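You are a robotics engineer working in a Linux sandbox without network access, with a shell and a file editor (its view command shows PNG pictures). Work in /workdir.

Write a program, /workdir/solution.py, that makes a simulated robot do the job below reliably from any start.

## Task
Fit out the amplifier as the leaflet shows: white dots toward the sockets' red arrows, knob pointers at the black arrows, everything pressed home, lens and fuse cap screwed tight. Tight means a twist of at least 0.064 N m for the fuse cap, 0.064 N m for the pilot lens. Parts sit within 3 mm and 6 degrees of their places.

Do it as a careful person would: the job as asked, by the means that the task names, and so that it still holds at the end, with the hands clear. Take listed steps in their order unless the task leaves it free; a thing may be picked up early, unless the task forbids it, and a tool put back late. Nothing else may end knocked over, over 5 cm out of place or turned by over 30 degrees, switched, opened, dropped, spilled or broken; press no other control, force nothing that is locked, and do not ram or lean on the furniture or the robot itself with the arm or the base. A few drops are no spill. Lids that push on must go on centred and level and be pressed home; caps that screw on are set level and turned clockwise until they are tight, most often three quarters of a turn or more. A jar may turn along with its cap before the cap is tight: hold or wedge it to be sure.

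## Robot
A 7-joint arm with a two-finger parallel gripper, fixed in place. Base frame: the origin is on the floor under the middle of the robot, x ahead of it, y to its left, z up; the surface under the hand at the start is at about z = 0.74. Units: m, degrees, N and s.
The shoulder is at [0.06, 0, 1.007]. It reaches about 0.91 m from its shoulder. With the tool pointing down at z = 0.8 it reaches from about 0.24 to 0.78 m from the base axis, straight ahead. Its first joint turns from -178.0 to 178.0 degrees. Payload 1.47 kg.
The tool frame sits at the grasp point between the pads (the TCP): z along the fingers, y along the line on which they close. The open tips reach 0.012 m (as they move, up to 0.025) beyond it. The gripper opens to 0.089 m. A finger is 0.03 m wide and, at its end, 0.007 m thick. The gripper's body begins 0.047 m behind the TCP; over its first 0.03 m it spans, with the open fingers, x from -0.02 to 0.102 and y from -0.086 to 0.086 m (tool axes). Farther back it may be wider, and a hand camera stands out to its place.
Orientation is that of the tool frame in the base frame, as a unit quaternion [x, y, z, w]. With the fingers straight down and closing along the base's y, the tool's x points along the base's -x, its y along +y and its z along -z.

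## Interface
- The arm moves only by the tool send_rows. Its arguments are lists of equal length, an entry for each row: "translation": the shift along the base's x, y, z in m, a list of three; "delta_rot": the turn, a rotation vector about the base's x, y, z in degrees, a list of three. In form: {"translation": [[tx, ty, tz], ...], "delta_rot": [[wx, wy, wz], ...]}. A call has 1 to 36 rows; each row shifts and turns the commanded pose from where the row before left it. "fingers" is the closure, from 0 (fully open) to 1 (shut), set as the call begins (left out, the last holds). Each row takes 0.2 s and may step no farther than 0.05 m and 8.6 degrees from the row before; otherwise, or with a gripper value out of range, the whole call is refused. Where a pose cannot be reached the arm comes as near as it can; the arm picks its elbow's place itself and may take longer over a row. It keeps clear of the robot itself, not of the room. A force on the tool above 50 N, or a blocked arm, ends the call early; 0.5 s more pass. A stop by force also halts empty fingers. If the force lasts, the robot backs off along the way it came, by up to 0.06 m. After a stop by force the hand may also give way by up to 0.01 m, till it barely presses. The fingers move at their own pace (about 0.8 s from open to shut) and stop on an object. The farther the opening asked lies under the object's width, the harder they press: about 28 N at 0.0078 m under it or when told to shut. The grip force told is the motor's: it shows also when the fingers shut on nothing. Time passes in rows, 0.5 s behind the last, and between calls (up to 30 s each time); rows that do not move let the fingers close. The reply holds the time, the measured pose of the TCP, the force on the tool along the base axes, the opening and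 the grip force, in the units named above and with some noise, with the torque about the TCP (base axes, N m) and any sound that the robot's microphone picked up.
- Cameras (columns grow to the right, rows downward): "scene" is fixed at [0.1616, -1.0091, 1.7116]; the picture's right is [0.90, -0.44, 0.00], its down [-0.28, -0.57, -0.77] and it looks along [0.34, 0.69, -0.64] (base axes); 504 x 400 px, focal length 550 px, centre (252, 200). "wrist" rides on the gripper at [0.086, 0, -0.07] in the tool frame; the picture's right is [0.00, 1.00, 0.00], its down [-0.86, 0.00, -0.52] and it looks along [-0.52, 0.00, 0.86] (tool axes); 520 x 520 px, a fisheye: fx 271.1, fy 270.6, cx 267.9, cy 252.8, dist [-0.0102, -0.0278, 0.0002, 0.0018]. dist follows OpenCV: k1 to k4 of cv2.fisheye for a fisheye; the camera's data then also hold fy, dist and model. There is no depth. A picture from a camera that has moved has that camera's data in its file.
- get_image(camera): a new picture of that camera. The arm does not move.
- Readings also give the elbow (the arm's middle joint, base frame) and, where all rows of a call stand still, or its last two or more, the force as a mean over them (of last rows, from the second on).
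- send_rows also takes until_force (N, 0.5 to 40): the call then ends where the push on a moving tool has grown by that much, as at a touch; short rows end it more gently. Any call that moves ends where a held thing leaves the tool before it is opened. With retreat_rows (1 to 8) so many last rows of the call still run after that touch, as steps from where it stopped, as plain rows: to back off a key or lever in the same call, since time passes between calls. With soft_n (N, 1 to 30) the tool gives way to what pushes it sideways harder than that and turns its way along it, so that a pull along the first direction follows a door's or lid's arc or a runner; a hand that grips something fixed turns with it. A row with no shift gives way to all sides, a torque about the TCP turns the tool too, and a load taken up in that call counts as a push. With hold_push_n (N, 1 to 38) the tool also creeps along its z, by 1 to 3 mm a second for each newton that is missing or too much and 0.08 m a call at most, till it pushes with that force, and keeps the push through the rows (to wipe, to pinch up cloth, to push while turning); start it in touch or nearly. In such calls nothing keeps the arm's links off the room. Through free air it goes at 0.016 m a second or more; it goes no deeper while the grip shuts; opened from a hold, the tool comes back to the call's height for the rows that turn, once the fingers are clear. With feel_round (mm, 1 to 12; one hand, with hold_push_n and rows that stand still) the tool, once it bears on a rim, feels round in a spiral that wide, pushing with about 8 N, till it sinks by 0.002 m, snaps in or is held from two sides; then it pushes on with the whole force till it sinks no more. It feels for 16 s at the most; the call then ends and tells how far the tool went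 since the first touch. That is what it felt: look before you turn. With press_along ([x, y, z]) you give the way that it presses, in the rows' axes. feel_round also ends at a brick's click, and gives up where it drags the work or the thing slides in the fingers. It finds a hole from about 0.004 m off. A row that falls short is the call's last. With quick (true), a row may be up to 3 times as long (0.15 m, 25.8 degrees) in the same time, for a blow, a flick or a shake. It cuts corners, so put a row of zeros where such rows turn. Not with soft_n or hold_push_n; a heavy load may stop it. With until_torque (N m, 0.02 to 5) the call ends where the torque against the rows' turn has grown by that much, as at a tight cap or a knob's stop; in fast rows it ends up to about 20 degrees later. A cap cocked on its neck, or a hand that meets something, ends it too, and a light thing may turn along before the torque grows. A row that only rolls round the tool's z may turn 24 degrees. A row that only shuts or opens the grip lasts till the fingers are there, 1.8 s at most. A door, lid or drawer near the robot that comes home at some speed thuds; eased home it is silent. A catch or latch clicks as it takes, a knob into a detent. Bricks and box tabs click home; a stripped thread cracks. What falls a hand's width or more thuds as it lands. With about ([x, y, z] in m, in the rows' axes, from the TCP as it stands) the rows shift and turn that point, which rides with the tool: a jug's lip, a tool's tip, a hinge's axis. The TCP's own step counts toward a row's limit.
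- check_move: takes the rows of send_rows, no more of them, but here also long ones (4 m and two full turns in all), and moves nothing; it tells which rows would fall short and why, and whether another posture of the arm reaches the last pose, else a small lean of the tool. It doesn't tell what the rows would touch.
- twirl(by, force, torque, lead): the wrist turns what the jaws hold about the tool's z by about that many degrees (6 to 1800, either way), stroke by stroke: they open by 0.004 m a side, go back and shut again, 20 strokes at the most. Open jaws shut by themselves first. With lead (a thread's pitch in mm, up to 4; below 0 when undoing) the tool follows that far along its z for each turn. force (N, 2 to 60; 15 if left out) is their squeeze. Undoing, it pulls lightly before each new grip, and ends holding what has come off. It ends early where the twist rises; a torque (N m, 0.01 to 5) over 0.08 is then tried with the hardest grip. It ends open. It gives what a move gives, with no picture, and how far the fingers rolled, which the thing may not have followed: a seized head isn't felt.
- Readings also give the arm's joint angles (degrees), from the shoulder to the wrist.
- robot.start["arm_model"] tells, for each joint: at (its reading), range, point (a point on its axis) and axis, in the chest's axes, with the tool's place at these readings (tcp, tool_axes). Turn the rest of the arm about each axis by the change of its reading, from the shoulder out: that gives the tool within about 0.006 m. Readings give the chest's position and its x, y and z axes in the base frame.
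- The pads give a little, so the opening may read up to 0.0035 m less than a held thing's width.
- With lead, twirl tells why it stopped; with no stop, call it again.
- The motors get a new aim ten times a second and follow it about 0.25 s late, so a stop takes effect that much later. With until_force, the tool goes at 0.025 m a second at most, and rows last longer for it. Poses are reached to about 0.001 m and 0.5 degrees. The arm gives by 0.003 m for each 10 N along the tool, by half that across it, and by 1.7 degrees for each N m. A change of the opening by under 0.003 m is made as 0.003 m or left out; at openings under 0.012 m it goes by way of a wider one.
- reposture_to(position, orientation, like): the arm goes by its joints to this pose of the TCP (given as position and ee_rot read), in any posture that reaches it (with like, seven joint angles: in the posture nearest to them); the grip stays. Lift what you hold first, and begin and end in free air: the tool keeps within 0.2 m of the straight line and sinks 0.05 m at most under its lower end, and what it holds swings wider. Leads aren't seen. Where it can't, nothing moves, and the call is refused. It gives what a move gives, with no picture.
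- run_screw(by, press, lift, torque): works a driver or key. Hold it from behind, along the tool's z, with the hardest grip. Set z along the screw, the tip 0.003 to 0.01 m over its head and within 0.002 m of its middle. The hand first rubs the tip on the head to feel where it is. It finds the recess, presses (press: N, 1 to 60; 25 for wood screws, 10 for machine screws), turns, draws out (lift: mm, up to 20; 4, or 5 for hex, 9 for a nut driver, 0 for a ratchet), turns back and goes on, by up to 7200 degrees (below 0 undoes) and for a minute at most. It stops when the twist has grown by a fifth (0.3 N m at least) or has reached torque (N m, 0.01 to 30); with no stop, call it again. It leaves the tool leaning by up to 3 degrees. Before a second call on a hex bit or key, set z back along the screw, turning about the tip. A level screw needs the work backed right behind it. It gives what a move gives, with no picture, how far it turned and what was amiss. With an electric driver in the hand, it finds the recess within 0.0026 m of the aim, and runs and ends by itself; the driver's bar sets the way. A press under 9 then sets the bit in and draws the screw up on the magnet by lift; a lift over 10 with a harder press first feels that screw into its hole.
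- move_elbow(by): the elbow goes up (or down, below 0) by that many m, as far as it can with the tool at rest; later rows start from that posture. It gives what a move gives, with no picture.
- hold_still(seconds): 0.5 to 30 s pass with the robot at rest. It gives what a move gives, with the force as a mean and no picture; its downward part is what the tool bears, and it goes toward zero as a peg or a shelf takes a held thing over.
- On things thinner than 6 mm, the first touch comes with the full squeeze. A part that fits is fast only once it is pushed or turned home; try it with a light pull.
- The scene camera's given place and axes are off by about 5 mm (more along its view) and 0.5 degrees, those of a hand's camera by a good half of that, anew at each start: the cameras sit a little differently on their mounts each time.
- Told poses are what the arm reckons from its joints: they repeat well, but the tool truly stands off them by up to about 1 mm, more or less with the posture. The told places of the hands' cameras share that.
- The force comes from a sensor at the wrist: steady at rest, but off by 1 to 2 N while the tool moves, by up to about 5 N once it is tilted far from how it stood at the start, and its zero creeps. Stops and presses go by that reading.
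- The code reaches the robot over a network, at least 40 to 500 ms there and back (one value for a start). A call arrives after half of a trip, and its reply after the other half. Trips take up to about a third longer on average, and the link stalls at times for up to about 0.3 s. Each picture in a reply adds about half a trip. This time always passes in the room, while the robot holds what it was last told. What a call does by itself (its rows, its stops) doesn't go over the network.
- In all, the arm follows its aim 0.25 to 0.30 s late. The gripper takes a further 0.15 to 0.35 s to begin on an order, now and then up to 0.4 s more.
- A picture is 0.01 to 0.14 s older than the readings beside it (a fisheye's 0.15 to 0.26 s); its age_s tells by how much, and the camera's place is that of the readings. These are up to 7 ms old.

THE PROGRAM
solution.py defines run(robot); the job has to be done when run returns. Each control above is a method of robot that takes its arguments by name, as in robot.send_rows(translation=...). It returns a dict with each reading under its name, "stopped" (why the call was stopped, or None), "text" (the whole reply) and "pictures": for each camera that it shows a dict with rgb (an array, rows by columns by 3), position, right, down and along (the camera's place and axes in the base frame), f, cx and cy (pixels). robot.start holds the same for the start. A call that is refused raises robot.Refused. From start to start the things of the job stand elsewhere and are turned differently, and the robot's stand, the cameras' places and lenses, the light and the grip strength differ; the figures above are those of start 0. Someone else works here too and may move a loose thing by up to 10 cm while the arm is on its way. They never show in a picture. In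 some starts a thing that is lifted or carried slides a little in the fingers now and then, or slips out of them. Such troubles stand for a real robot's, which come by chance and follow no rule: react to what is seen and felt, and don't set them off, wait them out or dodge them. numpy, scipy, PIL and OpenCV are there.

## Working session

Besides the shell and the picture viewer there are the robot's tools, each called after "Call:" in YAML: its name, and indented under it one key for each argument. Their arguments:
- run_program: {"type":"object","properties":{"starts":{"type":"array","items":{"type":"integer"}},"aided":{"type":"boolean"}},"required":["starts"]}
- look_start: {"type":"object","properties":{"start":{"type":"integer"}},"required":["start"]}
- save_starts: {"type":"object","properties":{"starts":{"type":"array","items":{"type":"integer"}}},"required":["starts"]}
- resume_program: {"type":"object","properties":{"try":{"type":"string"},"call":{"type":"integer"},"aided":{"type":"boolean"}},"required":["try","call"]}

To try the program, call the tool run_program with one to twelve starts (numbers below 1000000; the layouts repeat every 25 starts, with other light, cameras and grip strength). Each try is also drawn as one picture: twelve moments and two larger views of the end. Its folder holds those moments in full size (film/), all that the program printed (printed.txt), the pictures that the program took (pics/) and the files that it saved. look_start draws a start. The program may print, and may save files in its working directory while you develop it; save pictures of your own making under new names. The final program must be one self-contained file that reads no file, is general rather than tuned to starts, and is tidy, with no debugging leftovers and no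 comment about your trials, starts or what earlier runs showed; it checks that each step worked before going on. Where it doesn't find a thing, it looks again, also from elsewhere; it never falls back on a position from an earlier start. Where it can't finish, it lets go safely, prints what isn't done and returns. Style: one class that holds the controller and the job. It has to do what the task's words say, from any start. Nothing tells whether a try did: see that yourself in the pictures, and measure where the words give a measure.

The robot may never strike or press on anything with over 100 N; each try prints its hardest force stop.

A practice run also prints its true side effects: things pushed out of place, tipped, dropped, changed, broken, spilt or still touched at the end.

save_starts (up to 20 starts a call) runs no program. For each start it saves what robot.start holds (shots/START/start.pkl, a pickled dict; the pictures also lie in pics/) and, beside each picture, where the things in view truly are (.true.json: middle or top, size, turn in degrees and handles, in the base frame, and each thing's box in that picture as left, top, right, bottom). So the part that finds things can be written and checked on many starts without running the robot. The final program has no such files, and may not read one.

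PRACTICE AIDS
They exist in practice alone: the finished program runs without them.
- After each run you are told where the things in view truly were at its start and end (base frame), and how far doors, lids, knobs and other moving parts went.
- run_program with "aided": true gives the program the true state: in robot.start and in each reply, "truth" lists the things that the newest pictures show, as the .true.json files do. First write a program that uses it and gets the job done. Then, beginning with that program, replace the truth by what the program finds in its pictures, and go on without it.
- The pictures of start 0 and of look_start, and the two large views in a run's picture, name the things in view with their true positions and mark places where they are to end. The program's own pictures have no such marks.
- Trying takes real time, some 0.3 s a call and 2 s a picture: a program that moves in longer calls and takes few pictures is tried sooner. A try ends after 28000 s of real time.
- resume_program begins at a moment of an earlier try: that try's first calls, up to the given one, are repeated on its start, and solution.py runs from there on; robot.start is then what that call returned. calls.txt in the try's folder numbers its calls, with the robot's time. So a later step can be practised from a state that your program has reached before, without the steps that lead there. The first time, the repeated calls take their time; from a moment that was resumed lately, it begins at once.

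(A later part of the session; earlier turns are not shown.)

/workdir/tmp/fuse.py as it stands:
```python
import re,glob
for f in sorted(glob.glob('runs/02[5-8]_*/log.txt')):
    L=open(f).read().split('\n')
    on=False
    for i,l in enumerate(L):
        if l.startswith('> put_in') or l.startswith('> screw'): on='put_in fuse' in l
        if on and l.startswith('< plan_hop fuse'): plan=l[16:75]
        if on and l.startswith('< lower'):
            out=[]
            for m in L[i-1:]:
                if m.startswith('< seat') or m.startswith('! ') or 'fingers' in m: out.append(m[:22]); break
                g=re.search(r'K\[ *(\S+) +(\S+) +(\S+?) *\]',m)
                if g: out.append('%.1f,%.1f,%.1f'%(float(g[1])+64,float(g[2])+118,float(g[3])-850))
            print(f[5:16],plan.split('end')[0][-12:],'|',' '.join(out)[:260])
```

```bash
cd /workdir && cat src/60_plan.py
```

```text
    # ------------------------------------------------------------------------------ planning holds

    def ease(self, tools, opening, solids):
        """How awkward it is to bring the open hand to each of the tool poses and away again; inf where it can't."""
        shape, tools = tools.shape[:-2], tools.reshape(-1, 4, 4)
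        slant, balls = lean(-tools[:, :3, 2]), hand_balls(opening)
        cost, live = np.full(len(tools), np.inf), np.flatnonzero(slant < 78)
        joints = np.zeros((len(tools), 7))
        joints[live], cost[live] = self.postures(tools[live], solids)
        gap, margin = np.full(len(tools), 5.0), 3.0 * (balls[:, 2] < -30)
        for back, up in ((0, 0), (12, 0), (28, 0), (STANDOFF, 0), (0, 18), (0, 45)):
            live = np.flatnonzero(np.isfinite(cost))
            if len(live) == 0:
                break
            frames = pose(up * Z) @ tools[live] @ pose(-back * Z)
            gap[live] = np.minimum(gap[live], clearance(frames, balls + np.outer(margin, (0, 0, 0, 1)), solids, 5.0))
            cost[gap < 0.8] = np.inf
            if back + up > 40:
                others, which = inverse(self.shoulder, frames)
                cost[np.setdiff1d(live, live[which[np.abs(others - joints[live[which]]).max(1) < 35]])] = np.inf
        return (cost + (slant / 60) ** 2 + 0.12 * (5 - gap) ** 2).reshape(shape)

    def posture(self, tool, near):
        """The posture for a tool pose that is nearest to another."""
        joints = inverse(self.shoulder, tool[None])[0]
        apart = np.abs(joints - near).max(1)
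        if not (apart < 50).any():
            raise RuntimeError("a place is out of the arm's reach")
        return joints[apart.argmin()]

    def approach(self, tool, standoff, solids, opening=None):
        """Goes to the standoff pose in a posture from which the tool pose is easily reached, and sets the fingers."""
        joints, cost = self.postures(tool[None], solids)
        if not np.isfinite(cost[0]):
            raise RuntimeError("a place is out of the arm's reach")
        if opening and abs(opening - self.opening) > 1:
            self.grip(opening)
        self.travel(self.posture(standoff, joints[0]), solids)
        if opening == 0:
            self.grip(0)

    def table_spots(self, part, count):
        """Handy places on the bare table."""
        solids = [solid for solid in self.solids(part) if solid[1][0] < 1000]
        room = distance(self.bare + 10 * Z, solids, 90)
        reach = np.linalg.norm((self.bare - self.shoulder)[:, :2], axis=1)
        way = np.linalg.norm(self.bare - self.amp[:3, 3] - PLATE * Z, axis=1)
        order, chosen = np.argsort(np.abs(reach - 470) + way / 3 - room), []
        for spot in self.bare[order[room[order] > 20 + part.kind.height / 2]]:
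            if len(chosen) < count and all(np.linalg.norm(spot - other) > 130 for other in chosen):
                chosen.append(spot)
        if not chosen:
            raise RuntimeError("there is no bare place on the table")
        return pose(chosen)

    @staticmethod
    def forfeits(part, grips):
        """What each hold forfeits, and more where one like it has gone wrong with this part."""
        return grips.forfeits + sum(1.5 * (grips.holds[:, :3, 2] @ hold[:3, 2] > 0.99) for hold in part.failed)

    def ease_of(self, grips, poses, solids):
        """The ease of every hold on a part in each of the poses."""
        return self.ease(poses[:, None] @ grips.holds, grips.opening, solids)

    @staticmethod
    def make_hop(part, grips, hold, cost, start, end, **more):
        return SimpleNamespace(part=part, hold=grips.holds[hold], width=grips.widths[hold], opening=grips.opening,
                               cost=cost, start=start, end=end, **more)

    def rests(self, part):
        return (self.table_spots(part, 3)[:, None] @ part.kind.rests).reshape(-1, 4, 4)

    def plan_hop(self, part, goals, surcharges, solids):
        """The next hop that brings a part toward any of the goals, by way of the table where one hold won't do."""
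        grips = part.kind.usual
        starts, rests, forfeits = part.at @ grips.rolls, self.rests(part), self.forfeits(part, grips)
        take, put, lay = (self.ease_of(grips, poses, solids) for poses in (starts, goals, rests))
        ends = put = put + surcharges
        for _ in range(2):
            onward = (lay + ends.min(0) + forfeits).min(1) + HOP
            ends = np.vstack([put, lay + onward[:, None]])
        total = take.min(0) + ends.min(0) + forfeits
        hold = total.argmin()
        end = ends[:, hold].argmin()
        return self.make_hop(part, grips, hold, total[hold], starts[take[:, hold].argmin()],
                             np.concatenate([goals, rests])[end], final=end < len(goals))

    def plan_escape(self, part, solids):
        """The hop that brings a part out of a tight place onto the bare table, in a spare hold."""
        for grips in part.kind.spares:
            starts, rests = part.at @ grips.rolls, self.rests(part)
            take, lay = (self.ease_of(grips, poses, solids) for poses in (starts, rests))
            total = take.min(0) + lay.min(0) + self.forfeits(part, grips)
            hold = total.argmin()
            if np.isfinite(total[hold]):
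                break
        start, end = starts[take[:, hold].argmin()], rests[lay[:, hold].argmin()]
        return self.make_hop(part, grips, hold, total[hold], start, end, final=False)

    def plan_screw(self, part, goal, solids):
        """The hop that sets a standing cap on its thread with room to turn it, and the angle of a stroke."""
        grips, step = part.kind.usual, 5
        clear = clearance(grips.holds, hand_balls(grips.opening), [box(-300, 300, -300, 300, -99, 0)]) > 0.8
        usable = np.flatnonzero(clear & (lean(-grips.holds[:, :3, 2]) < 31))  # a steeper hand spoils the torque reading
        holds, starts, ends = grips.holds[usable], part.at @ grips.rolls, goal @ turn(Z, np.arange(0, 360, step))
        take, put = (self.ease(poses[:, None] @ holds, grips.opening, solids) for poses in (starts, ends))
        joints = self.postures((ends[:, None] @ holds).reshape(-1, 4, 4), solids)[0].reshape(put.shape + (7,))
        smooth = np.where(np.abs(joints - np.roll(joints, 1, 0)).max(2) < 3 * step, 0, np.inf)
        forfeits = 2 * self.forfeits(part, grips)[usable] + lean(-holds[:, :3, 2]) / 30
        worst, totals, strokes = put, [], np.arange(step, 121, step)
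        for steps, stroke in enumerate(strokes, 1):
            worst = np.maximum(worst, np.roll(put, steps, 0) + np.roll(smooth, steps - 1, 0))
            totals.append(worst + forfeits + (300 / stroke if stroke >= 25 else np.inf))
        total = np.array(totals) + take.min(0)
        stroke, roll, hold = np.unravel_index(total.argmin(), total.shape)
        return self.make_hop(part, grips, usable[hold], total.min(), starts[take[:, hold].argmin()], ends[roll],
                             final=True, least=np.min(totals), stroke=float(strokes[stroke]))

    def plan_fit(self, part, goal, solids):
        """The hop that takes a standing part to its place, turned just so unless it is a shield."""
        kind, grips = part.kind, part.kind.usual
        starts, ends = part.at @ grips.rolls, goal @ grips.rolls
        take, put = (self.ease_of(grips, poses, solids) for poses in (starts, ends))
        put += 2 * self.forfeits(part, grips) + lean(-grips.holds[:, :3, 2]) / 15
        total = put + (take.min(0) if kind is SHIELD else take)
        roll, hold = np.unravel_index(total.argmin(), total.shape)
        start = starts[take[:, hold].argmin() if kind is SHIELD else roll]
        return self.make_hop(part, grips, hold, total.min(), start, ends[roll], final=True, least=put.min())

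    def plan_nudge(self, part, solids):
        """The best way for the shut fingers to roll a lying part or push it lengthways: a tool pose and a shift."""
        kind, best = part.kind, (np.inf, None, None)
        if not kind.round:
            return best[1:]
        axis, centre = unit(part.at[:3, 2] * [1, 1, 0]), middle(kind, part.at)
        crests = apply(part.at, np.outer(kind.anchors, Z)) + kind.width / 2 * Z
        options = [(crests, 28 * way, 14 * way) for way in (np.cross(Z, axis), np.cross(axis, Z))]
        options += [([centre - (kind.height / 2 + 13) * way - 5 * Z], (run + 6) * way, run * way)
                    for way in (axis, -axis) for run in (20, 45)]
        azimuth, slant, roll = grid(np.arange(0, 360, 45), (0, 15, 30, 45), (0, 180))
        skin = apply(along(part.at[:3, 3], part.at[:3, 2], Z), kind.skin)
        upper = skin[skin[:, 2] > centre[2] - 4]
        tried = [way for place, way in part.nudges if np.linalg.norm(place - centre) < 8]
        for tips, shift, travel in options:
            gaps = distance(skin + 3 * Z + np.linspace(0, 1, 5)[:, None, None] * travel, solids).min(1)
            if gaps.min() < min(gaps[0], 0) - 1 or any(way @ unit(shift) > 0.9 for way in tried):
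                continue
            side = unit(shift) if tips is crests else np.cross(Z, axis)
            hands = along((0, 0, 0), -(turn(Z, azimuth) @ turn(Y, slant))[:, :3, 2], side) @ turn(Z, roll)
            tools = (pose(tips)[:, None] @ hands @ pose(-fingertips(0) * Z)).reshape(-1, 4, 4)
            cost = np.max([self.ease(pose(share * shift) @ tools, 0, solids) for share in (0, 0.5, 1)], 0)
            cost += np.tile(slant, len(tips)) / 10
            afterwards = self.ease_of(kind.usual, pose(travel) @ part.at @ kind.usual.rolls, solids).min()
            room = distance(upper + travel + 8 * Z, solids, 20).mean()
            total = cost.min() + min(afterwards, 12) - room
            if total < best[0]:
                best = total, tools[cost.argmin()], shift
        return best[1:]

    def stands(self, part, solids, shunned):
        """Poses, away from a shunned part, in which a part can stand in the open, and a surcharge on each hold."""
        kind, grips = part.kind, part.kind.usual
        if kind.keyed:
            places = self.bench @ pose([(x, y, BOARD + 1) for x, y in RINGS])
            column = np.array([(0, 0, z, kind.radius) for z in range(32, 130, 10)])
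            places = places[clearance(places, column, self.part_solids(part)) > 3]
        else:
            places = self.table_spots(part, 3)
        if shunned is not part:
            places = places[np.linalg.norm(places[:, :3, 3] - middle(shunned.kind, shunned.at), axis=1) > 130]
        if lean(part.at[:3, 2]) < 8:
            places = places[np.linalg.norm((places - part.at)[:, :3, 3], axis=1) > 30]
        if len(places) == 0 or kind in (GUARD, FUSE):
            return self.rests(part), 0
        goals, slant = places[:, None] @ grips.rolls, lean(-grips.holds[:, :3, 2])
        onward = self.ease(goals[:, ::3, None] @ grips.holds[slant < 1], grips.opening, solids).min(2)
        crowding = 45 - distance(places[:, :3, 3] + 25 * Z, self.part_solids(part), 45)
        surcharges = np.minimum(onward, 4).mean(1) + np.where(np.isfinite(onward).any(1), 0, 6) + crowding / 10
        goals, surcharges = goals.reshape(-1, 4, 4), np.repeat(surcharges, len(grips.rolls))
        if kind.height < 30:
            tipped = goals @ pose(Z) @ resting(kind, turn(Y, -28))
            goals, surcharges = np.concatenate([goals, tipped]), np.concatenate([surcharges, surcharges + 2])
        return goals, surcharges[:, None] + kind.keyed * slant / 45
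```

```bash
cd /workdir && cat src/70_skills.py
```

```text
    # ------------------------------------------------------------------------------ skills

    def take(self, hop):
        """Grips a part as planned and lifts it; tells whether it was still there."""
        part, kind, tool = hop.part, hop.part.kind, hop.start @ hop.hold
        standoff = tool @ pose(-STANDOFF * Z)
        self.hop = hop
        self.approach(tool, standoff, self.solids(), hop.opening)
        if not self.confirm(part):
            return False
        if self.move(tool, step=5, until_force=7):
            if np.linalg.norm((self.tool() - tool)[:3, 3]) > 3.5:
                self.move(standoff)
                raise RuntimeError(f"the fingers met something on their way to the {kind.name}")
            self.shift(Z)
        self.grip(hop.width - 9)
        if abs(self.width() + 1 - hop.width) > min(4.5, hop.width / 2):
            self.grip(hop.opening)
            self.move(standoff)
            raise RuntimeError(f"the fingers missed the {kind.name}")
        self.in_hand = pose((invert(self.tool()) @ tool)[:3, 3] * [1, 0, 1]) @ invert(hop.hold)
        self.held, self.held_width, part.at = part, self.width(), None
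        self.load = np.c_[apply(self.in_hand, kind.skin), np.full(len(kind.skin), 2.0)]
        self.heard.discard("snap")
        if self.shift(40 * Z, step=5, until_force=15):
            self.check_hold()
            self.move(tool, step=2)
            self.let_go(hop.start)
            raise RuntimeError(f"the {kind.name} didn't come free")
        self.check_hold()
        return True

    def confirm(self, part):
        """Tells from the standoff whether a part still is where it was seen; it isn't doubted twice at one place."""
        view, centre, support = self.snap(), middle(part.kind, part.at), self.support(part)
        self.hide([view], part)
        here = self.refine(part.kind, part.at, [view], support, (0.5, 0.5, 0.5, 1, 1, 0), 3)[0]
        near = self.refine(part.kind, part.at, [view], support, (3, 3, 3, 3, 3, 0))[0]
        if here > max(0.15, near - 0.15) or any(np.linalg.norm(centre - place) < 4 for place in part.doubts):
            return True
        part.doubts.append(centre)
        return False

    def check_hold(self):
        """Notes where a part that has slipped out will have landed."""
        if self.width() < self.held_width - 3:
            part, at = self.held, self.tool() @ self.in_hand
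            part.at = pose((self.ground(middle(part.kind, at)) - apply(at, part.kind.skin)[:, 2].min()) * Z) @ at
            self.held, self.load = None, np.zeros((0, 4))
            raise RuntimeError(f"the {part.kind.name} slipped out of the fingers")

    def above(self, goal):
        """How far the held part is above a pose."""
        return (self.tool() @ self.in_hand - goal)[2, 3]

    def lower(self, goal, entry):
        """Carries the held part over a pose and lowers it till it touches, which it may from the entry height on."""
        tool = goal @ invert(self.in_hand)
        self.approach(tool, pose((entry + 28) * Z) @ tool, self.solids())
        self.check_hold()
        if not self.move(pose((entry + 4) * Z) @ tool, step=5, until_force=5):
            self.move(pose(-9 * Z) @ tool, step=1.2, until_force=4)
        self.check_hold()

    def probe(self, goal, lengthways, sideways):
        """Lifts the held part a little and lowers it again, so far aside of a pose; tells how high it lands."""
        tool = goal @ invert(self.in_hand)
        across, height = unit(tool[:3, 1] * [1, 1, 0]), self.above(goal)
        aside = pose(lengthways * np.cross(Z, across) + sideways * across) @ tool
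        heights = np.linspace(height + 4, -6, min(int(height / 1.2) + 8, 30))
        self.follow(np.concatenate([[pose(4 * Z) @ self.aim], pose(np.outer(heights, Z)) @ aside]), until_force=4)
        self.check_hold()
        return self.above(goal)

    def seat(self, goal, entry, rim, force=0):
        """Lowers the held part into its place; while it lands above the rim height, pushes or tries a little aside."""
        self.lower(goal, entry)
        if self.above(goal) > entry + 8:
            raise RuntimeError(f"the {self.held.kind.name} touched too early")
        for aside in [(0, 0)] + PROBES:
            if any(aside):
                self.probe(goal, *aside)
            if force and self.above(goal) > rim:
                self.push(force, self.above(goal) - rim / 2)
                self.check_hold()
            if self.above(goal) < rim:
                return
        raise RuntimeError(f"the {self.held.kind.name} didn't go into its place")

    def let_go(self, at):
        """Opens the fingers round the held part, which is then at that pose, and draws back."""
        part = self.held
        self.grip(self.hop.opening)
        part.at, self.held, self.load = at, None, np.zeros((0, 4))
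        self.move(self.aim @ pose(-STANDOFF * Z), step=10)

    def set_down(self, at):
        """Puts the held part down: a standing valve in its ring, anything else on the ground."""
        kind = self.held.kind
        if (kind.keyed or kind in (GUARD, FUSE)) and lean(at[:3, 2]) < 1:
            self.seat(at, 13 if kind.round else 26, 6)
        else:
            self.lower(at, 4)
        self.let_go(at)

    def lay_aside(self):
        """Puts the held part on the bare table: upright if it stands by itself, else as flat as the hand allows."""
        kind = self.held.kind
        yaw, tip, roll = grid(np.arange(0, 360, 30), (0, 10, 20, 30) + (90,) * (kind in STANDERS), (0, 180))
        turns = turn(Y, tip - 90) @ turn(Z, roll) if kind.round else turn(X, 90 - tip) @ turn(Z, roll)
        rests = self.table_spots(self.held, 3)[:, None] @ resting(kind, turn(Z, yaw) @ turns)
        cost = self.ease(rests @ invert(self.in_hand), self.hop.opening, self.solids()) + (tip < 90) * (HOP + tip / 5)
        if not np.isfinite(cost).any():
            raise RuntimeError(f"no place to lay the {kind.name} down")
        rest = rests[np.unravel_index(cost.argmin(), cost.shape)]
        self.lower(rest, 25)
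        self.let_go(rest)

    def nudge(self, part):
        """Rolls or pushes a part a little way into the open; tells whether there was a way to."""
        tool, shift = self.plan_nudge(part, self.solids(part))
        if tool is None:
            return False
        part.nudges.append((middle(part.kind, part.at), unit(shift)))
        self.approach(tool, pose(45 * Z) @ tool, self.solids(), 0)
        if not self.move(pose(8 * Z) @ tool, step=5, until_force=4):
            self.move(pose(-3 * Z) @ tool, step=0.8, until_force=2.5)
        if abs(unit(shift) @ part.at[:3, 2]) < 0.3:
            self.shift(shift, step=1.2, still=3, hold_push_n=4, press_along=[0, 0, -1])
        else:
            self.shift(shift, step=1.6, until_force=8)
            self.shift(-2 * unit(shift))
        self.shift(6 * Z, step=1)
        self.shift(40 * Z)
        return True

    def twist(self, axis, degrees, step=5.0, rise=0.0, **options):
        """Turns the hand about an upright axis."""
        shares = np.linspace(0, 1, int(np.clip(np.ceil(abs(degrees) / step), 1, 36)) + 1)[1:]
        path = pose(axis + np.outer(rise * shares, Z)) @ turn(Z, degrees * shares) @ pose(-axis) @ self.aim
        return self.follow(path, **options)

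    def torque(self, axis):
        """The torque on the tool about an upright axis."""
        force = self.rest()
        return self.reading["moment"][2] + np.cross(self.tool()[:3, 3] - axis, force)[2] / 1000

    def turned(self, start):
        """How far the hand has turned clockwise since it was at a pose."""
        return wrap(heading((start @ invert(self.aim))[:, 0]))

    def catch_thread(self, hop, entry, rim):
        """Sets the held cap on its neck and turns it till it withstands a light pull; tells where the turn began."""
        axis = hop.end[:3, 3]
        self.lower(hop.end, entry)
        for aside in [(0, 0)] + PROBES:
            if (self.probe(hop.end, *aside) if any(aside) else self.above(hop.end)) < rim:
                start = self.aim
                self.shift(-1.2 * Z)
                cocked = self.twist(axis, -min(hop.stroke, 50), step=3, until_torque=0.1)
                if not cocked and self.shift(6 * Z, step=0.5, until_force=4):
                    return start
                self.twist(axis, self.turned(start))
        raise RuntimeError(f"the {self.held.kind.name} didn't catch its thread")

    def tighten(self, axis, start, stroke, zero):
        """One stroke on a thread, in small steps once it gets stiff, up to a firm twist; gives the last torque."""
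        small_steps, torque = 0, zero
        while stroke - self.turned(start) > 1 and torque - zero < FIRM:
            left = stroke - self.turned(start)
            if small_steps:
                stopped = self.twist(axis, -min(left, 2))
            else:
                stopped = self.twist(axis, -left, step=2.5, rise=-left * LEAD / 360, until_torque=0.09)
            torque = self.torque(axis)
            small_steps = 4 if stopped or torque - zero > FIRM / 2 else max(small_steps - 1, 0)
        return torque

    def push(self, limit, depth):
        """Presses straight down till something snaps home, the force reaches the limit or the tool has sunk so deep.

        The arm gives outward under the load, so the aim leans toward the shoulder and yields to any side force.
        """
        zero, force, start = self.rest(), np.zeros(3), self.tool()
        inward = unit((self.shoulder - start[:3, 3]) * [1, 1, 0])
        for _ in range(14):
            if force[2] > limit - 1.5 or "snap" in self.heard or (start - self.tool())[2, 3] > depth:
                break
            step = min(0.6 * (limit - force[2]), 5 if limit > 20 else 2.5)
            self.shift(step * (0.3 * inward - Z) + 0.3 * force * [1, 1, 0], step=2, still=2)
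            force = self.reading["force"] - zero
        self.move(self.tool(), step=4)

    def press(self, point, force=0):
        """Touches a point from above with the shut fingertips, and presses on it with up to that force.

        Tells how far above the point the tips came to rest.
        """
        solids = [solid for solid in self.solids() if distance(point[None] - 2 * Z, [solid])[0] > 0]
        slant, roll = grid((0, 10, 20), np.arange(0, 360, 15))
        outward = unit((point - self.shoulder) * [1, 1, 0])
        tools = along(point, np.tan(np.radians(slant))[:, None] * outward - Z, level(roll)) @ pose(-fingertips(0) * Z)
        tool = tools[(self.ease(pose(6 * Z) @ tools, 0, solids) + slant).argmin()]
        self.approach(tool, pose(25 * Z) @ tool, self.solids(), 0)
        if not self.move(pose(9 * Z) @ tool, step=5, until_force=5):
            self.move(pose(-8 * Z) @ tool, step=0.6, until_force=3)
        if force:
            self.push(force, 12)
        height = (self.tool() - tool)[2, 3]
        self.move(pose(25 * Z) @ tool, step=10)
        return height
```

```bash
cd /workdir && cat src/80_job.py src/90_run.py
```

```text
    # ------------------------------------------------------------------------------ fetching a part

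    def examine(self, part):
        """Finds a part, and which way round it is."""
        views = self.locate(part)
        if part.kind is SHIELD:
            self.find_open_end(part)
        elif part.kind is KNOB and abs(part.at[2, 2]) > 0.99:
            self.find_pointer(part, views)

    def plan_stand(self, part, shunned=None):
        """The next hop toward a place where a part stands in the open."""
        solids = self.solids(part)
        hop = self.plan_hop(part, *self.stands(part, solids, shunned or part), solids)
        hop.final = False
        return hop if np.isfinite(hop.cost) else self.plan_escape(part, solids)

    def can_take(self, part, solids):
        return any(np.isfinite(self.ease_of(grips, part.at @ grips.rolls, solids)).any()
                   for grips in [part.kind.usual] + part.kind.spares)

    def move_away(self, other, part):
        """Takes a neighbour away from a part; tells whether there was a way to."""
        if not self.can_take(other, self.solids(other)):
            return False
        self.examine(other)
        hop = self.plan_stand(other, part)
        if np.isfinite(hop.cost) and self.take(hop):
            self.set_down(hop.end)
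        return np.isfinite(hop.cost)

    def make_room(self, part):
        """Moves the neighbour that keeps the fingers from a part; else nudges the part; else moves any neighbour."""
        others = [other for other in self.parts if other is not part and not other.fitted and other.at is not None]
        body = placed(part.at, part.kind.solids)
        gaps = [distance(apply(other.at, other.kind.skin), body, 99).min() for other in others]
        near = [others[index] for index in np.argsort(gaps) if gaps[index] < 70]
        if not (any(self.can_take(part, self.solids(part, other)) and self.move_away(other, part) for other in near)
                or self.nudge(part) or any(other.kind is not FUSE and self.move_away(other, part) for other in near)
                or any(lean(other.at[:3, 2]) > 20 and self.nudge(other) for other in near)):
            raise RuntimeError(f"no way to take the {part.kind.name}")

    def plan_next(self, part, goal, may_move):
        """The next hop of a part on its way to its place; it may be moved first where that gives a better hold."""
        kind, solids = part.kind, self.solids(part)
        if kind in (GUARD, FUSE):
            hop = self.plan_hop(part, goal @ kind.usual.rolls, lean(-kind.usual.holds[:, :3, 2]) / 20, solids)
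            return hop if np.isfinite(hop.cost) else self.plan_escape(part, solids)
        if lean(part.at[:3, 2]) > 8 or (kind.keyed and not self.find_dot(part)):
            return self.plan_stand(part)
        hop = (self.plan_screw if kind in (CAP, LENS) else self.plan_fit)(part, goal, solids)
        if not np.isfinite(hop.least):
            raise RuntimeError(f"the hand can't reach the {kind.name}'s place")
        may_lean = kind in STANDERS and not self.on_open_ground(kind, part.at[:3, 3], self.support(part))
        if not np.isfinite(hop.cost) or (may_move and (may_lean or hop.cost > hop.least + 4)):
            other = self.plan_stand(part)
            hop = other if np.isfinite(other.cost) else hop
        return hop

    def fetch(self, part, goal):
        """Takes a part in a hold that suits its place, after standing it up or giving it room where need be."""
        may_move = True
        for _ in range(14):
            self.examine(part)
            hop = self.plan_next(part, goal, may_move)
            if not np.isfinite(hop.cost):
                self.make_room(part)
            elif self.take(hop):
                if hop.final:
                    return hop
                may_move &= lean(hop.start[:3, 2]) > 8
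                self.set_down(hop.end)
        raise RuntimeError(f"the {part.kind.name} couldn't be taken the right way")

    # ------------------------------------------------------------------------------ the steps

    def mark_error(self, part):
        """How far the dot or the pointer of a part in its place is off its arrow."""
        wanted = heading(part.at[:3, 0])
        if part.kind.keyed:
            dot, facing = self.look_for_dot(part, wanted)
            if dot is None or abs(wrap(dot - facing)) > 40:
                return 0  # with no clear sight of the dot, the socket's key vouches for the valve that it let in
            return wrap(dot - wanted)
        pointer = self.pointer_in(self.look(apply(part.at, KNOB.height * Z), 130, self.solids()), part.at)
        if pointer is None:
            raise RuntimeError("the knob's pointer isn't seen")
        return wrap(pointer - wanted)

    def align(self, part, tool):
        """Turns a valve or a knob that was let go at a tool pose, and sits loosely, till its mark is right."""
        for _ in range(3):
            error = self.mark_error(part)
            if abs(error) < 2.8:
                return
            self.approach(tool, tool @ pose(-STANDOFF * Z), self.solids(), self.hop.opening)
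            self.move(pose(Z) @ tool, step=5, until_force=5)
            self.grip(self.hop.width - 9)
            self.twist(part.at[:3, 3], -np.clip(error, -15, 15), step=2, until_torque=0.1)
            self.grip(self.hop.opening)
            self.move(self.aim @ pose(-STANDOFF * Z), step=10)
        if abs(self.mark_error(part)) > 5.5:
            raise RuntimeError(f"the {part.kind.name} doesn't point to its arrow")

    def put_in(self, part, goal, entry, rim):
        """Sets a part that isn't screwed into its place, the right way round."""
        self.seat(self.fetch(part, goal).end, entry, rim, 0 if part.kind is FUSE else 11)
        tool = self.aim
        self.let_go(goal)
        if part.kind.keyed or part.kind is KNOB:
            self.align(part, tool)

    def screw_on(self, part, goal, entry, rim):
        """Sets the lens or the fuse cap on its neck and turns it, stroke by stroke, till it is tight."""
        hop = self.fetch(part, goal)
        start = self.catch_thread(hop, entry, rim)
        axis, part.at, self.held, self.load = goal[:3, 3], goal, None, np.zeros((0, 4))
        self.grip(hop.opening)
        for _ in range(int(1500 / hop.stroke)):
            self.twist(axis, self.turned(start), step=8)
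            zero = self.torque(axis)
            self.grip(hop.width - 9)
            gripped = abs(self.width() - hop.width) < 4.5
            torque = self.tighten(axis, start, hop.stroke, zero) if gripped else zero
            self.grip(hop.opening)
            if not gripped:
                break
            # The sensor's zero shifts as the hand turns, so the twist is measured against the open hand again.
            if torque - zero > TIGHT and torque - self.torque(axis) > TIGHT:
                self.move(self.aim @ pose(-STANDOFF * Z), step=10)
                return
        raise RuntimeError(f"the {part.kind.name} didn't get tight")

    def is_home(self, part):
        """Presses a push fit home, and feels whether the top of the part is as low as it should be."""
        height = self.press(apply(part.at, part.kind.height * Z), 0 if part.kind in (FUSE, LENS, CAP) else 42)
        highest = 3 if "snap" in self.heard or part.kind is FUSE else 1.8
        self.heard.discard("snap")
        return -4 < height < highest

    # ------------------------------------------------------------------------------ the job

    @staticmethod
    def steps():
        """The leaflet's steps: the kind of part, its pose on the chassis, and two heights above that pose.

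        From the first of them on the part may touch; below the second it has found its way in.
        """
        valves = zip((RECTIFIER, CAPACITOR, PREAMP, PREAMP, POWER, POWER), SOCKETS)
        steps = ([(kind, pose((*place, VALVE_FOOT)) @ HALF_TURN, 13, 7) for kind, place in valves]
                 + [(SHIELD, pose((*place, 805)), 72, 8) for place in SOCKETS[2:4]]
                 + [(GUARD, pose((*np.mean(BUSHES, 0), 803)) @ turn(Z, 90), 50, 9),
                    (FUSE, pose((*HOLDER, 806)), 19, 12),
                    (LENS, pose((*LAMP, 807)), 12, 5.2), (CAP, pose((*HOLDER, 818)), 22, 5.6)]
                 + [(KNOB, pose((*place, 806)), 15, 8) for place in SHAFTS])
        return [SimpleNamespace(kind=kind, place=place, entry=entry, rim=rim, part=None, done=False)
                for kind, place, entry, rim in steps]

    def put_back(self):
        """Gets rid of the held part, on the bare table or where it came from."""
        ways = [self.lay_aside, lambda: self.set_down(self.hop.start)]
        if self.held.kind in (GUARD, FUSE):
            ways.reverse()
        for way in ways:
            try:
                self.check_hold()
                self.shift(70 * Z, step=5, until_force=25)
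                self.check_hold()
                return way()
            except RuntimeError:
                if self.held is None:
                    return
        self.shift(-170 * Z, step=5, until_force=4)
        self.let_go(self.tool() @ self.in_hand)

    def recover(self):
        """Frees the hand after a step has gone wrong."""
        self.rest()
        self.aim = self.tool()
        if self.hop is not None:
            self.hop.part.failed.append(self.hop.hold)
        if self.held is not None:
            self.put_back()
        self.shift(30 * Z, step=5, until_force=15)
        self.hop = None

    def carry_out(self, step):
        """Does one step, with whichever loose part of its kind is handiest, and tries again where it goes wrong."""
        parts = [part for part in self.parts if part.kind is step.kind and (not part.fitted or part is step.part)]
        parts.sort(key=lambda part: -1 if part is step.part else 200 if part.at is None else lean(part.at[:3, 2]))
        fit = self.screw_on if step.kind in (LENS, CAP) else self.put_in
        for attempt in range(6):
            part = parts[0]
            try:
                self.check_chassis()
                if not part.fitted:
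                    fit(part, self.amp @ step.place, step.entry, step.rim)
                    step.part, part.fitted, self.hop = part, True, None
                if self.is_home(part):
                    step.done = True
                    return
                step.part, part.fitted = None, False
                raise RuntimeError(f"the {part.kind.name} isn't home")
            except self.troubles as trouble:
                print(f"{trouble}; trying again")
                self.recover()
                if attempt % 2 and (part.at is None or np.linalg.norm((part.at - self.amp @ step.place)[:3, 3]) > 30):
                    parts.append(parts.pop(0))
        raise RuntimeError(f"the {step.kind.name} couldn't be fitted")

    def reopen(self, steps):
        """After something was heard to pop loose, every push fit that can still be pressed counts as not done."""
        self.heard.clear()
        for step in steps:
            if step.done and step.kind not in (FUSE, LENS, CAP):
                top = apply(step.part.at, step.kind.height * Z)
                step.done = distance(top[None], self.part_solids(step.part))[0] < 0

    def first_look(self):
        """Finds all the parts, and makes sure from close by of those that the survey leaves in doubt."""
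        views = self.survey(SURVEYS[0])
        for part in self.parts:
            if part.kind is not FUSE and (part.at is None or part.quality < part.kind.least + 0.05):
                try:
                    self.locate(part)
                    self.take_stock(views, part)
                except RuntimeError as trouble:
                    print(f"{trouble}; it will be sought again in its turn")

    def work(self):
        """Does the leaflet's steps in their order, and prints those that are left undone."""
        steps = self.steps()
        try:
            self.find_kit()
            self.first_look()
            for _ in range(4 * len(steps)):
                if not all(step.done for step in steps):
                    self.carry_out(next(step for step in steps if not step.done))
                if "pop" in self.heard:
                    self.reopen(steps)
        except self.troubles as trouble:
            print(f"stopped: {trouble}")
        if self.held is not None:
            self.shift(-250 * Z, step=8, until_force=4)
            self.grip(self.hop.opening)
        self.shift(80 * Z, until_force=15)
        undone = [step.kind.name for step in steps if not step.done]
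        print("not done: " + ", ".join(undone) if undone else "the amplifier is fitted out")


def run(robot):
    AmplifierJob(robot).work()
```

```bash
cd /workdir && cat tmp/sw6.py; echo ------; cat t_st.py; echo ------; cat t_plan.py; echo -----; cat src/dev.py; echo ----; cat exp/full.py; echo; echo ---; cat exp/fuse.py
```

```text
exec(open('tmp/sw4.py').read().split('for e in (np')[0])
full=np.array([-15,0,0,107,30,73,-116.]);e=a+.8*(full-a);up=-np.eye(7)[1]
def paths(p,q,h,dt):
    T=np.abs(q-p).max()/50;t=np.linspace(0,T+abs(dt),200)[:,None]
    s1,s2=np.clip(t/T,0,1),np.clip((t-abs(dt))/T,0,1)
    if dt<0: s1,s2=s2,s1
    if h=='rot':
        A,B=forward(j.shoulder,p+(q-p)*s1)[0],forward(j.shoulder,p+(q-p)*s2)[0];A[:,:3,:3]=B[:,:3,:3];return A
    if h=='z':
        A,B=forward(j.shoulder,p+(q-p)*s1)[0],forward(j.shoulder,p+(q-p)*s2)[0];A[:,2,3]=B[:,2,3];return A
    return forward(j.shoulder,p+(q-p)*np.where(np.isin(np.arange(1,8),h),s2,s1))[0]
print('want: full hit/hit | f0 hit/- | f1 hit/- | f2 -/- | rev0 -/-')
for h,dts in (('rot',(.3,.5,-.3,-.5)),('z',(.3,.5)),((2,),(.2,.3,.4)),((1,),(-.3,-.5)),((7,),(.5,.8)),((2,7),(.2,.3))):
  for dt in dts:
    print('%8s'%(h,),dt,' | '.join(rep(paths(p,q,h,dt)) for p,q in ((a,np.array([-4.1,-.1,-10.9,107.3,30.1,72.7,-115.9])),(a,e),(a+up,e+up),(a+2*up,e+2*up),(e,a))))
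------
from off import *
def states(run):
    S=[]
    with open(run+'/state.pkl','rb') as g:
        while True:
            try: S.append(pickle.load(g))
            except EOFError: return S
def at_call(run,n=1e9):
    j=restore(run);s=[x for x in states(run) if x['n']<=n][-1]
    for a in ('amp','bench','eye','bare','white'): setattr(j,a,s[a])
    for p,d in zip(j.parts,s['parts']): vars(p).update(d)
    return j
def last_views(run,j,n=1e9,k=2):
    return [view_of(j,x) for x in load_views(run) if x[0]<=n][-k:]
if __name__=='__main__':
    ims=[]
    for a in sys.argv[1].split(','):
        r,n=a.split(':');run='runs/'+r;j=at_call(run,int(n))
        for v in last_views(run,j,int(n),int(sys.argv[2]) if len(sys.argv)>2 else 1):
            im=label(v.rgb,'%s #%d'%(r[4:],v.n))
            for p in j.parts:
                if p.at is not None and not p.fitted:
                    for q in project(v,apply(p.at,p.kind.skin)): cv2.circle(im,(int(q[0]),int(q[1])),0,(0,255,0),-1)
            ims.append(im[:440])
    save(tile(ims,3))
------
from t_st import *
def sim(j,tag):
    t0=time.time();o=[];txt=[]
    def take(hop):
        p=hop.part;h=hop.hold;esc=not any((h==x).all() for x in p.kind.usual.holds)
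        txt.append('%s%s%.1f/%d>%d%s'%('' if p is cur else '['+p.kind.name[:3]+']','ESC'*esc,hop.cost,lean(-(hop.start@h)[:3,2]),lean(-(hop.end@h)[:3,2]),'s%d'%hop.stroke if hasattr(hop,'stroke') else ''));j.held=p;return True
    def set_down(at):
        k=j.held.kind
        if k in (KNOB,CAP,LENS):
            c=middle(k,at)*[1,1,0];c=c+j.ground(c)*Z
            at=pose(c) if lean(at[:3,2])<30 else pose(c)@resting(k,turn(Z,heading(at[:3,2]))@turn(Y,90))
        j.held.at=at
    def nudge(p):
        tool,sh=j.plan_nudge(p,j.solids(p))
        if tool is None: return False
        p.nudges.append((middle(p.kind,p.at),unit(sh)))
        roll=abs(unit(sh)@p.at[:3,2])<.3;txt.append(('' if p is cur else '['+p.kind.name[:3]+']')+('ROLL' if roll else 'PUSH'));p.at=pose(sh/2 if roll else sh-6*unit(sh))@p.at;return True
    j.take,j.set_down,j.nudge=take,set_down,nudge
    j.examine=lambda p:[0];j.find_dot=lambda p:True;j.pointer_in=lambda v,a:np.random.rand()*360
    done=[p.kind for p in j.parts if p.fitted]
    for k,pl in [(s.kind,s.place) for s in j.steps()[:LAST]]:
        if k in done: done.remove(k);continue
        cur=[p for p in j.parts if p.kind is k and not p.fitted][0];txt.clear()
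        if cur.at is None: txt.append('missing')
        else:
            try: j.fetch(cur,j.amp@pl)
            except RuntimeError as e: txt.append('!!'+str(e)+str(apply(invert(j.amp),middle(k,cur.at)).round()))
        cur.at=j.amp@pl;cur.fitted=True;o.append(k.name[:3]+' '+' '.join(txt))
    print(tag,'%.0fs'%(time.time()-t0),' | '.join(o),flush=True)
def job_of(s):
    if ':' in s:
        r,n=s.split(':');j=at_call('runs/'+r,int(n))
    else:
        j=restore(f'runs/012_start{s}');j.bare=pickle.load(open(f'tmp/bare{s}.pkl','rb'))
        for p,at in zip(j.parts,pickle.load(open(f'tmp/sur{s}.pkl','rb'))): p.at=at
    for p in j.parts: p.nudges,p.failed,p.doubts=[],[],[]
    return j
if __name__=='__main__':
    LAST=int(sys.argv[2]) if len(sys.argv)>2 else 99
    for s in sys.argv[1].split(','): sim(job_of(s),s)
-----

import pickle, time, os, traceback
np.set_printoptions(precision=1, suppress=True, linewidth=200)
cv2.setNumThreads(1)
def log(*a):
    with open('log.txt', 'a') as f: print(*a, file=f)
SKIP = ('clock', 'position', 'ee_rot', 'force', 'moment', 'grip_width', 'finger_force', 'joint angles', 'elbow', 'chest position', 'chest axes', "joints allow a turn about the tool's z of")
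class Proxy:
    def __init__(s, robot):
        s.r = robot; s.start = robot.start; s.Refused = robot.Refused; s.n = 0; s.pics = 0; s.truth = robot.start.get('truth'); s.last = robot.start; s.job = None; s.known = {}
        pickle.dump(dict(robot.start), open('start.pkl', 'wb'))
    def __getattr__(s, name):
        f = getattr(s.r, name)
        def call(**k):
            try: o = f(**k)
            except s.Refused as e:
                log('   REFUSED', name, str(e)[:200]); raise
            s.n += 1
            if o.get('truth'): s.truth = o['truth']
            if name == 'get_image':
                with open('views.pkl', 'ab') as g: pickle.dump((s.n, dict(o), {a: b for a, b in s.last.items() if a != 'pictures'}), g)
                log('   #%d pic%d %s' % (s.n, s.pics, k['camera'])); s.pics += 1
                for t in o.get('truth') or []:
                    c = 1000 * np.array(t['centre']); old = s.known.setdefault(t['name'], [])
                    if any(np.linalg.norm(c - x) < 2.5 for x in old): continue
                    if s.pics > 11 and t['name'] in list(TRUE.values()) + ['amplifier chassis']: log('MOVED', t['name'], K(s.job, c), 'tilt', t.get('tilt'), 'yaw', t.get('yaw'), 'call', s.n)
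                    old.append(c)
                return o
            if 'position' in o: s.last = o
            extra = [x[:140] for x in o['text'].split('\n') if x.split(':')[0] not in SKIP and not x.startswith('mean force')]
            if name != 'hold_still' and 'position' in o:
                p = 1000 * np.array(o['position'])
                if s.job is not None and s.job.amp is not None: p = apply(invert(s.job.amp), p)
                opts = {a: (round(b, 3) if isinstance(b, float) else b) for a, b in k.items() if a not in ('translation', 'delta_rot', 'position', 'orientation', 'like')}
                if name == 'reposture_to':
                    log('   #%d t%.0f swing K%s q%s dq%.0f' % (s.n, o['clock'], p.round(), np.round(o['joint angles']).astype(int), np.abs(np.array(o['joint angles']) - k['like']).max()), extra or '')
                else:
                    log('   #%d t%.0f %s K%s F%s w%.1f/%.0f' % (s.n, o['clock'], name[:5], p, np.array(o['force']), 1000 * o['grip_width'], o['finger_force']), opts or '', extra or '')
            return o
        return call

TRUE = {'capacitor': 'plug-in capacitor', 'rectifier': 'rectifier valve', 'preamp valve': 'preamp valve', 'power valve': 'power valve', 'shield': 'valve shield', 'guard': 'valve guard', 'fuse cap': 'fuse cap', 'lens': 'pilot lens', 'knob': 'pointer knob', 'fuse': 'cartridge fuse'}
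def K(j, p): return apply(invert(j.amp), p)
def truth_of(j, kind, c):
    T = [t for t in (j.robot.truth or []) if t['name'] == TRUE[kind.name] or (kind is FUSE and 'cartridge' in t['name'])]
    if not T: return ''
    t = min(T, key=lambda t: np.linalg.norm(1000 * np.array(t['centre']) - c))
    return 'TRUE d%s tilt %s yaw %s ft %s' % (1000 * np.array(t['centre']) - c, t.get('tilt'), t.get('yaw'), t.get('foot_top_z'))
def state(j):
    with open('state.pkl', 'ab') as g:
        pickle.dump(dict(n=j.robot.n, amp=j.amp, bench=j.bench, eye=j.eye, bare=j.bare, white=j.white, parts=[{a: b for a, b in vars(p).items() if a != 'kind'} for p in j.parts]), g)
def load_state(j, path, n):
    with open(path, 'rb') as g:
        while True:
            try: s = pickle.load(g)
            except EOFError: break
            if s['n'] <= n: best = s
    for a in ('amp', 'bench', 'eye', 'bare', 'white'): setattr(j, a, best[a])
    for p, d in zip(j.parts, best['parts']): vars(p).update(d)
def show(j, x):
    if isinstance(x, SimpleNamespace):
        if hasattr(x, 'kind'): return x.kind.name
        if hasattr(x, 'cost'): return x.part.kind.name[:5] + ' hop(%.1f/%.1f %s)' % (x.cost, getattr(x, 'least', 0), 'final' if x.final else 'rest')
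        return '.'
    if callable(x): return '.'
    if isinstance(x, np.ndarray): return str(K(j, x[:3, 3])) if x.shape == (4, 4) else (str(x) if x.size < 5 else '.')
    if isinstance(x, (float, np.floating)): return '%.2f' % x
    if isinstance(x, (list, tuple)): return '.'
    return str(x)
def traced(name):
    f = getattr(AmplifierJob, name)
    def g(j, *a, **k):
        t = time.process_time()
        if name in ('put_in', 'screw_on', 'take', 'survey', 'recover', 'nudge', 'make_room', 'reopen', 'align'): log('>', name, *[show(j, x) for x in a], 'call', j.robot.n); state(j)
        try: o = f(j, *a, **k)
        except RuntimeError as e:
            log('!', name, e); raise
        if name == 'travel': return o
        extra = ''
        p = a[0] if a and hasattr(a[0], 'kind') else None
        if name in ('locate', 'find_dot') and p.at is not None:
            extra = 'K%s tilt %.0f head %.1f q%.2f ' % (K(j, middle(p.kind, p.at)), lean(p.at[:3, 2]), heading(p.at[:3, 0]), getattr(p, 'quality', 0)) + truth_of(j, p.kind, middle(p.kind, p.at))
        if name == 'mark_error': log('POINTER', o, truth_of(j, p.kind, p.at[:3, 3])); return o
        if name == 'tighten': log('STROKE %.0f %.3f' % (j.turned(a[1]), o - a[3]), j.reading['force']); j.firm = o if o - a[3] > TIGHT else None; return o
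        if name == 'torque':
            if getattr(j, 'firm', None) is not None: log('TIGHT %.3f' % (j.firm - o)); j.firm = None
            return o
        if name in ('seat', 'lower') and j.held: extra = 'above %.1f' % j.above(a[0])
        if name == 'press': extra = str(j.heard)
        if name == 'plan_nudge': log('< plan_nudge', show(j, o[0]), o[1]); return o
        if name in ('put_in', 'screw_on', 'take', 'recover', 'nudge', 'make_room', 'reopen', 'align'): return o
        if name == 'dot_in': extra = '%s from %.0f' % (o[0] and round(float(o[0]), 1), o[1])
        if name.startswith('plan_'):
            h = o.hold; p = o.part; extra = 'lean %d>%d end K%s' % (lean(-(o.start @ h)[:3, 2]), lean(-(o.end @ h)[:3, 2]), K(j, middle(p.kind, o.end)).round()) + ' pitch %d %s' % (lean(-h[:3, 2]), getattr(o, 'stroke', ''))
        if name == 'check_chassis': extra = '%s %.2f' % (j.amp[:3, 3], heading(j.amp[:, 0]))
        if name == 'survey': extra = ' '.join('%s%s%.2f' % (q.kind.name[:3], None if q.at is None else K(j, middle(q.kind, q.at))[:2].round().astype(int), q.quality) for q in j.parts if not q.fitted)
        log('<', name, '' if o is None or name == 'dot_in' else show(j, o), extra, 'cpu%.0f' % (time.process_time() - t) if time.process_time() - t > 2 else '')
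        if name in ('locate', 'survey', 'find_dot', 'press'): state(j)
        return o
    setattr(AmplifierJob, name, g)
for _n in vars(AmplifierJob).copy():
    if _n in 'put_in screw_on reopen align mark_error tighten torque travel recover nudge make_room drive plan_nudge take press survey locate find_dot confirm dot_in plan_hop plan_escape lay_aside plan_fit check_chassis lower seat end_is_closed plan_screw'.split(): traced(_n)
def begin(robot):
    r = Proxy(robot); j = AmplifierJob(r); r.job = j
    return r, j
def one(j, kind): return [p for p in j.parts if p.kind is kind and not p.fitted][0]
def check(j, p):
    j.look(middle(p.kind, p.at), 170, j.solids(), j.amp[:3, 0] - Z); log('END', p.kind.name, truth_of(j, p.kind, middle(p.kind, p.at)))
----

def run(robot):
    r, j = begin(robot)
    fk = j.find_kit
    def find():
        fk(); pickle.dump((j.amp, j.eye), open('cal.pkl', 'wb')); log('KIT', j.amp[:3, 3], heading(j.amp[:, 0]))
    j.find_kit = find
    try:
        j.work()
        for y in (70, -70): j.look(apply(j.amp, (-20, y, PLATE + 30)), 230, j.solids(), 0.5 * j.amp[:3, 0] - Z)
    except Exception:
        log(traceback.format_exc()[-900:])
    state(j); log('CPU', time.process_time(), 'RSS', __import__('resource').getrusage(0).ru_maxrss // 1000)

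---
def run(robot):
    r, j = begin(robot)
    j.find_kit(); j.first_look()
    part = one(j, FUSE); part.at = j.stand(FUSE)
    goal = j.amp @ pose((*HOLDER, 806))
    hop = j.fetch(part, goal); goal = hop.end
    tool = goal @ invert(j.in_hand); across = unit(tool[:3, 1] * [1, 1, 0]); way = np.cross(Z, across)
    j.approach(tool, pose(47 * Z) @ tool, j.solids())
    out = []
    for b in (0, 1.2, -1.2):
        line = []
        for a in (0, -1, 1, -2, 2):
            at = pose(a * way + b * across) @ tool
            j.move(pose(23 * Z) @ at, step=5)
            j.move(pose(-6 * Z) @ at, step=1.2, until_force=4)
            h0 = j.above(goal)
            if h0 > 12: j.push(8, h0 - 6)
            h1 = j.above(goal); d = (j.tool() - tool)[:3, 3]
            txt = '%+d: %.1f>%.1f (%.1f,%.1f)' % (a, h0, h1, d @ way, d @ across)
            if h1 < 12 and a in (0, 2):
                here = j.aim
                for s in (1, -1):
                    st = j.move(pose(3 * s * way + Z) @ here, step=0.5, until_force=2.5); txt += ' %s%.1f' % ('S' if st else 'f', (j.tool() - here)[:3, 3] @ way)
                j.move(here, step=1)
            j.shift((24 - j.above(goal)) * Z, step=4)
            line.append(txt)
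        j.snap(); t = [t for t in r.truth if 'cartridge' in t['name']]
        print(b, ' | '.join(line), 'tilt', t and t[0].get('tilt'))
```

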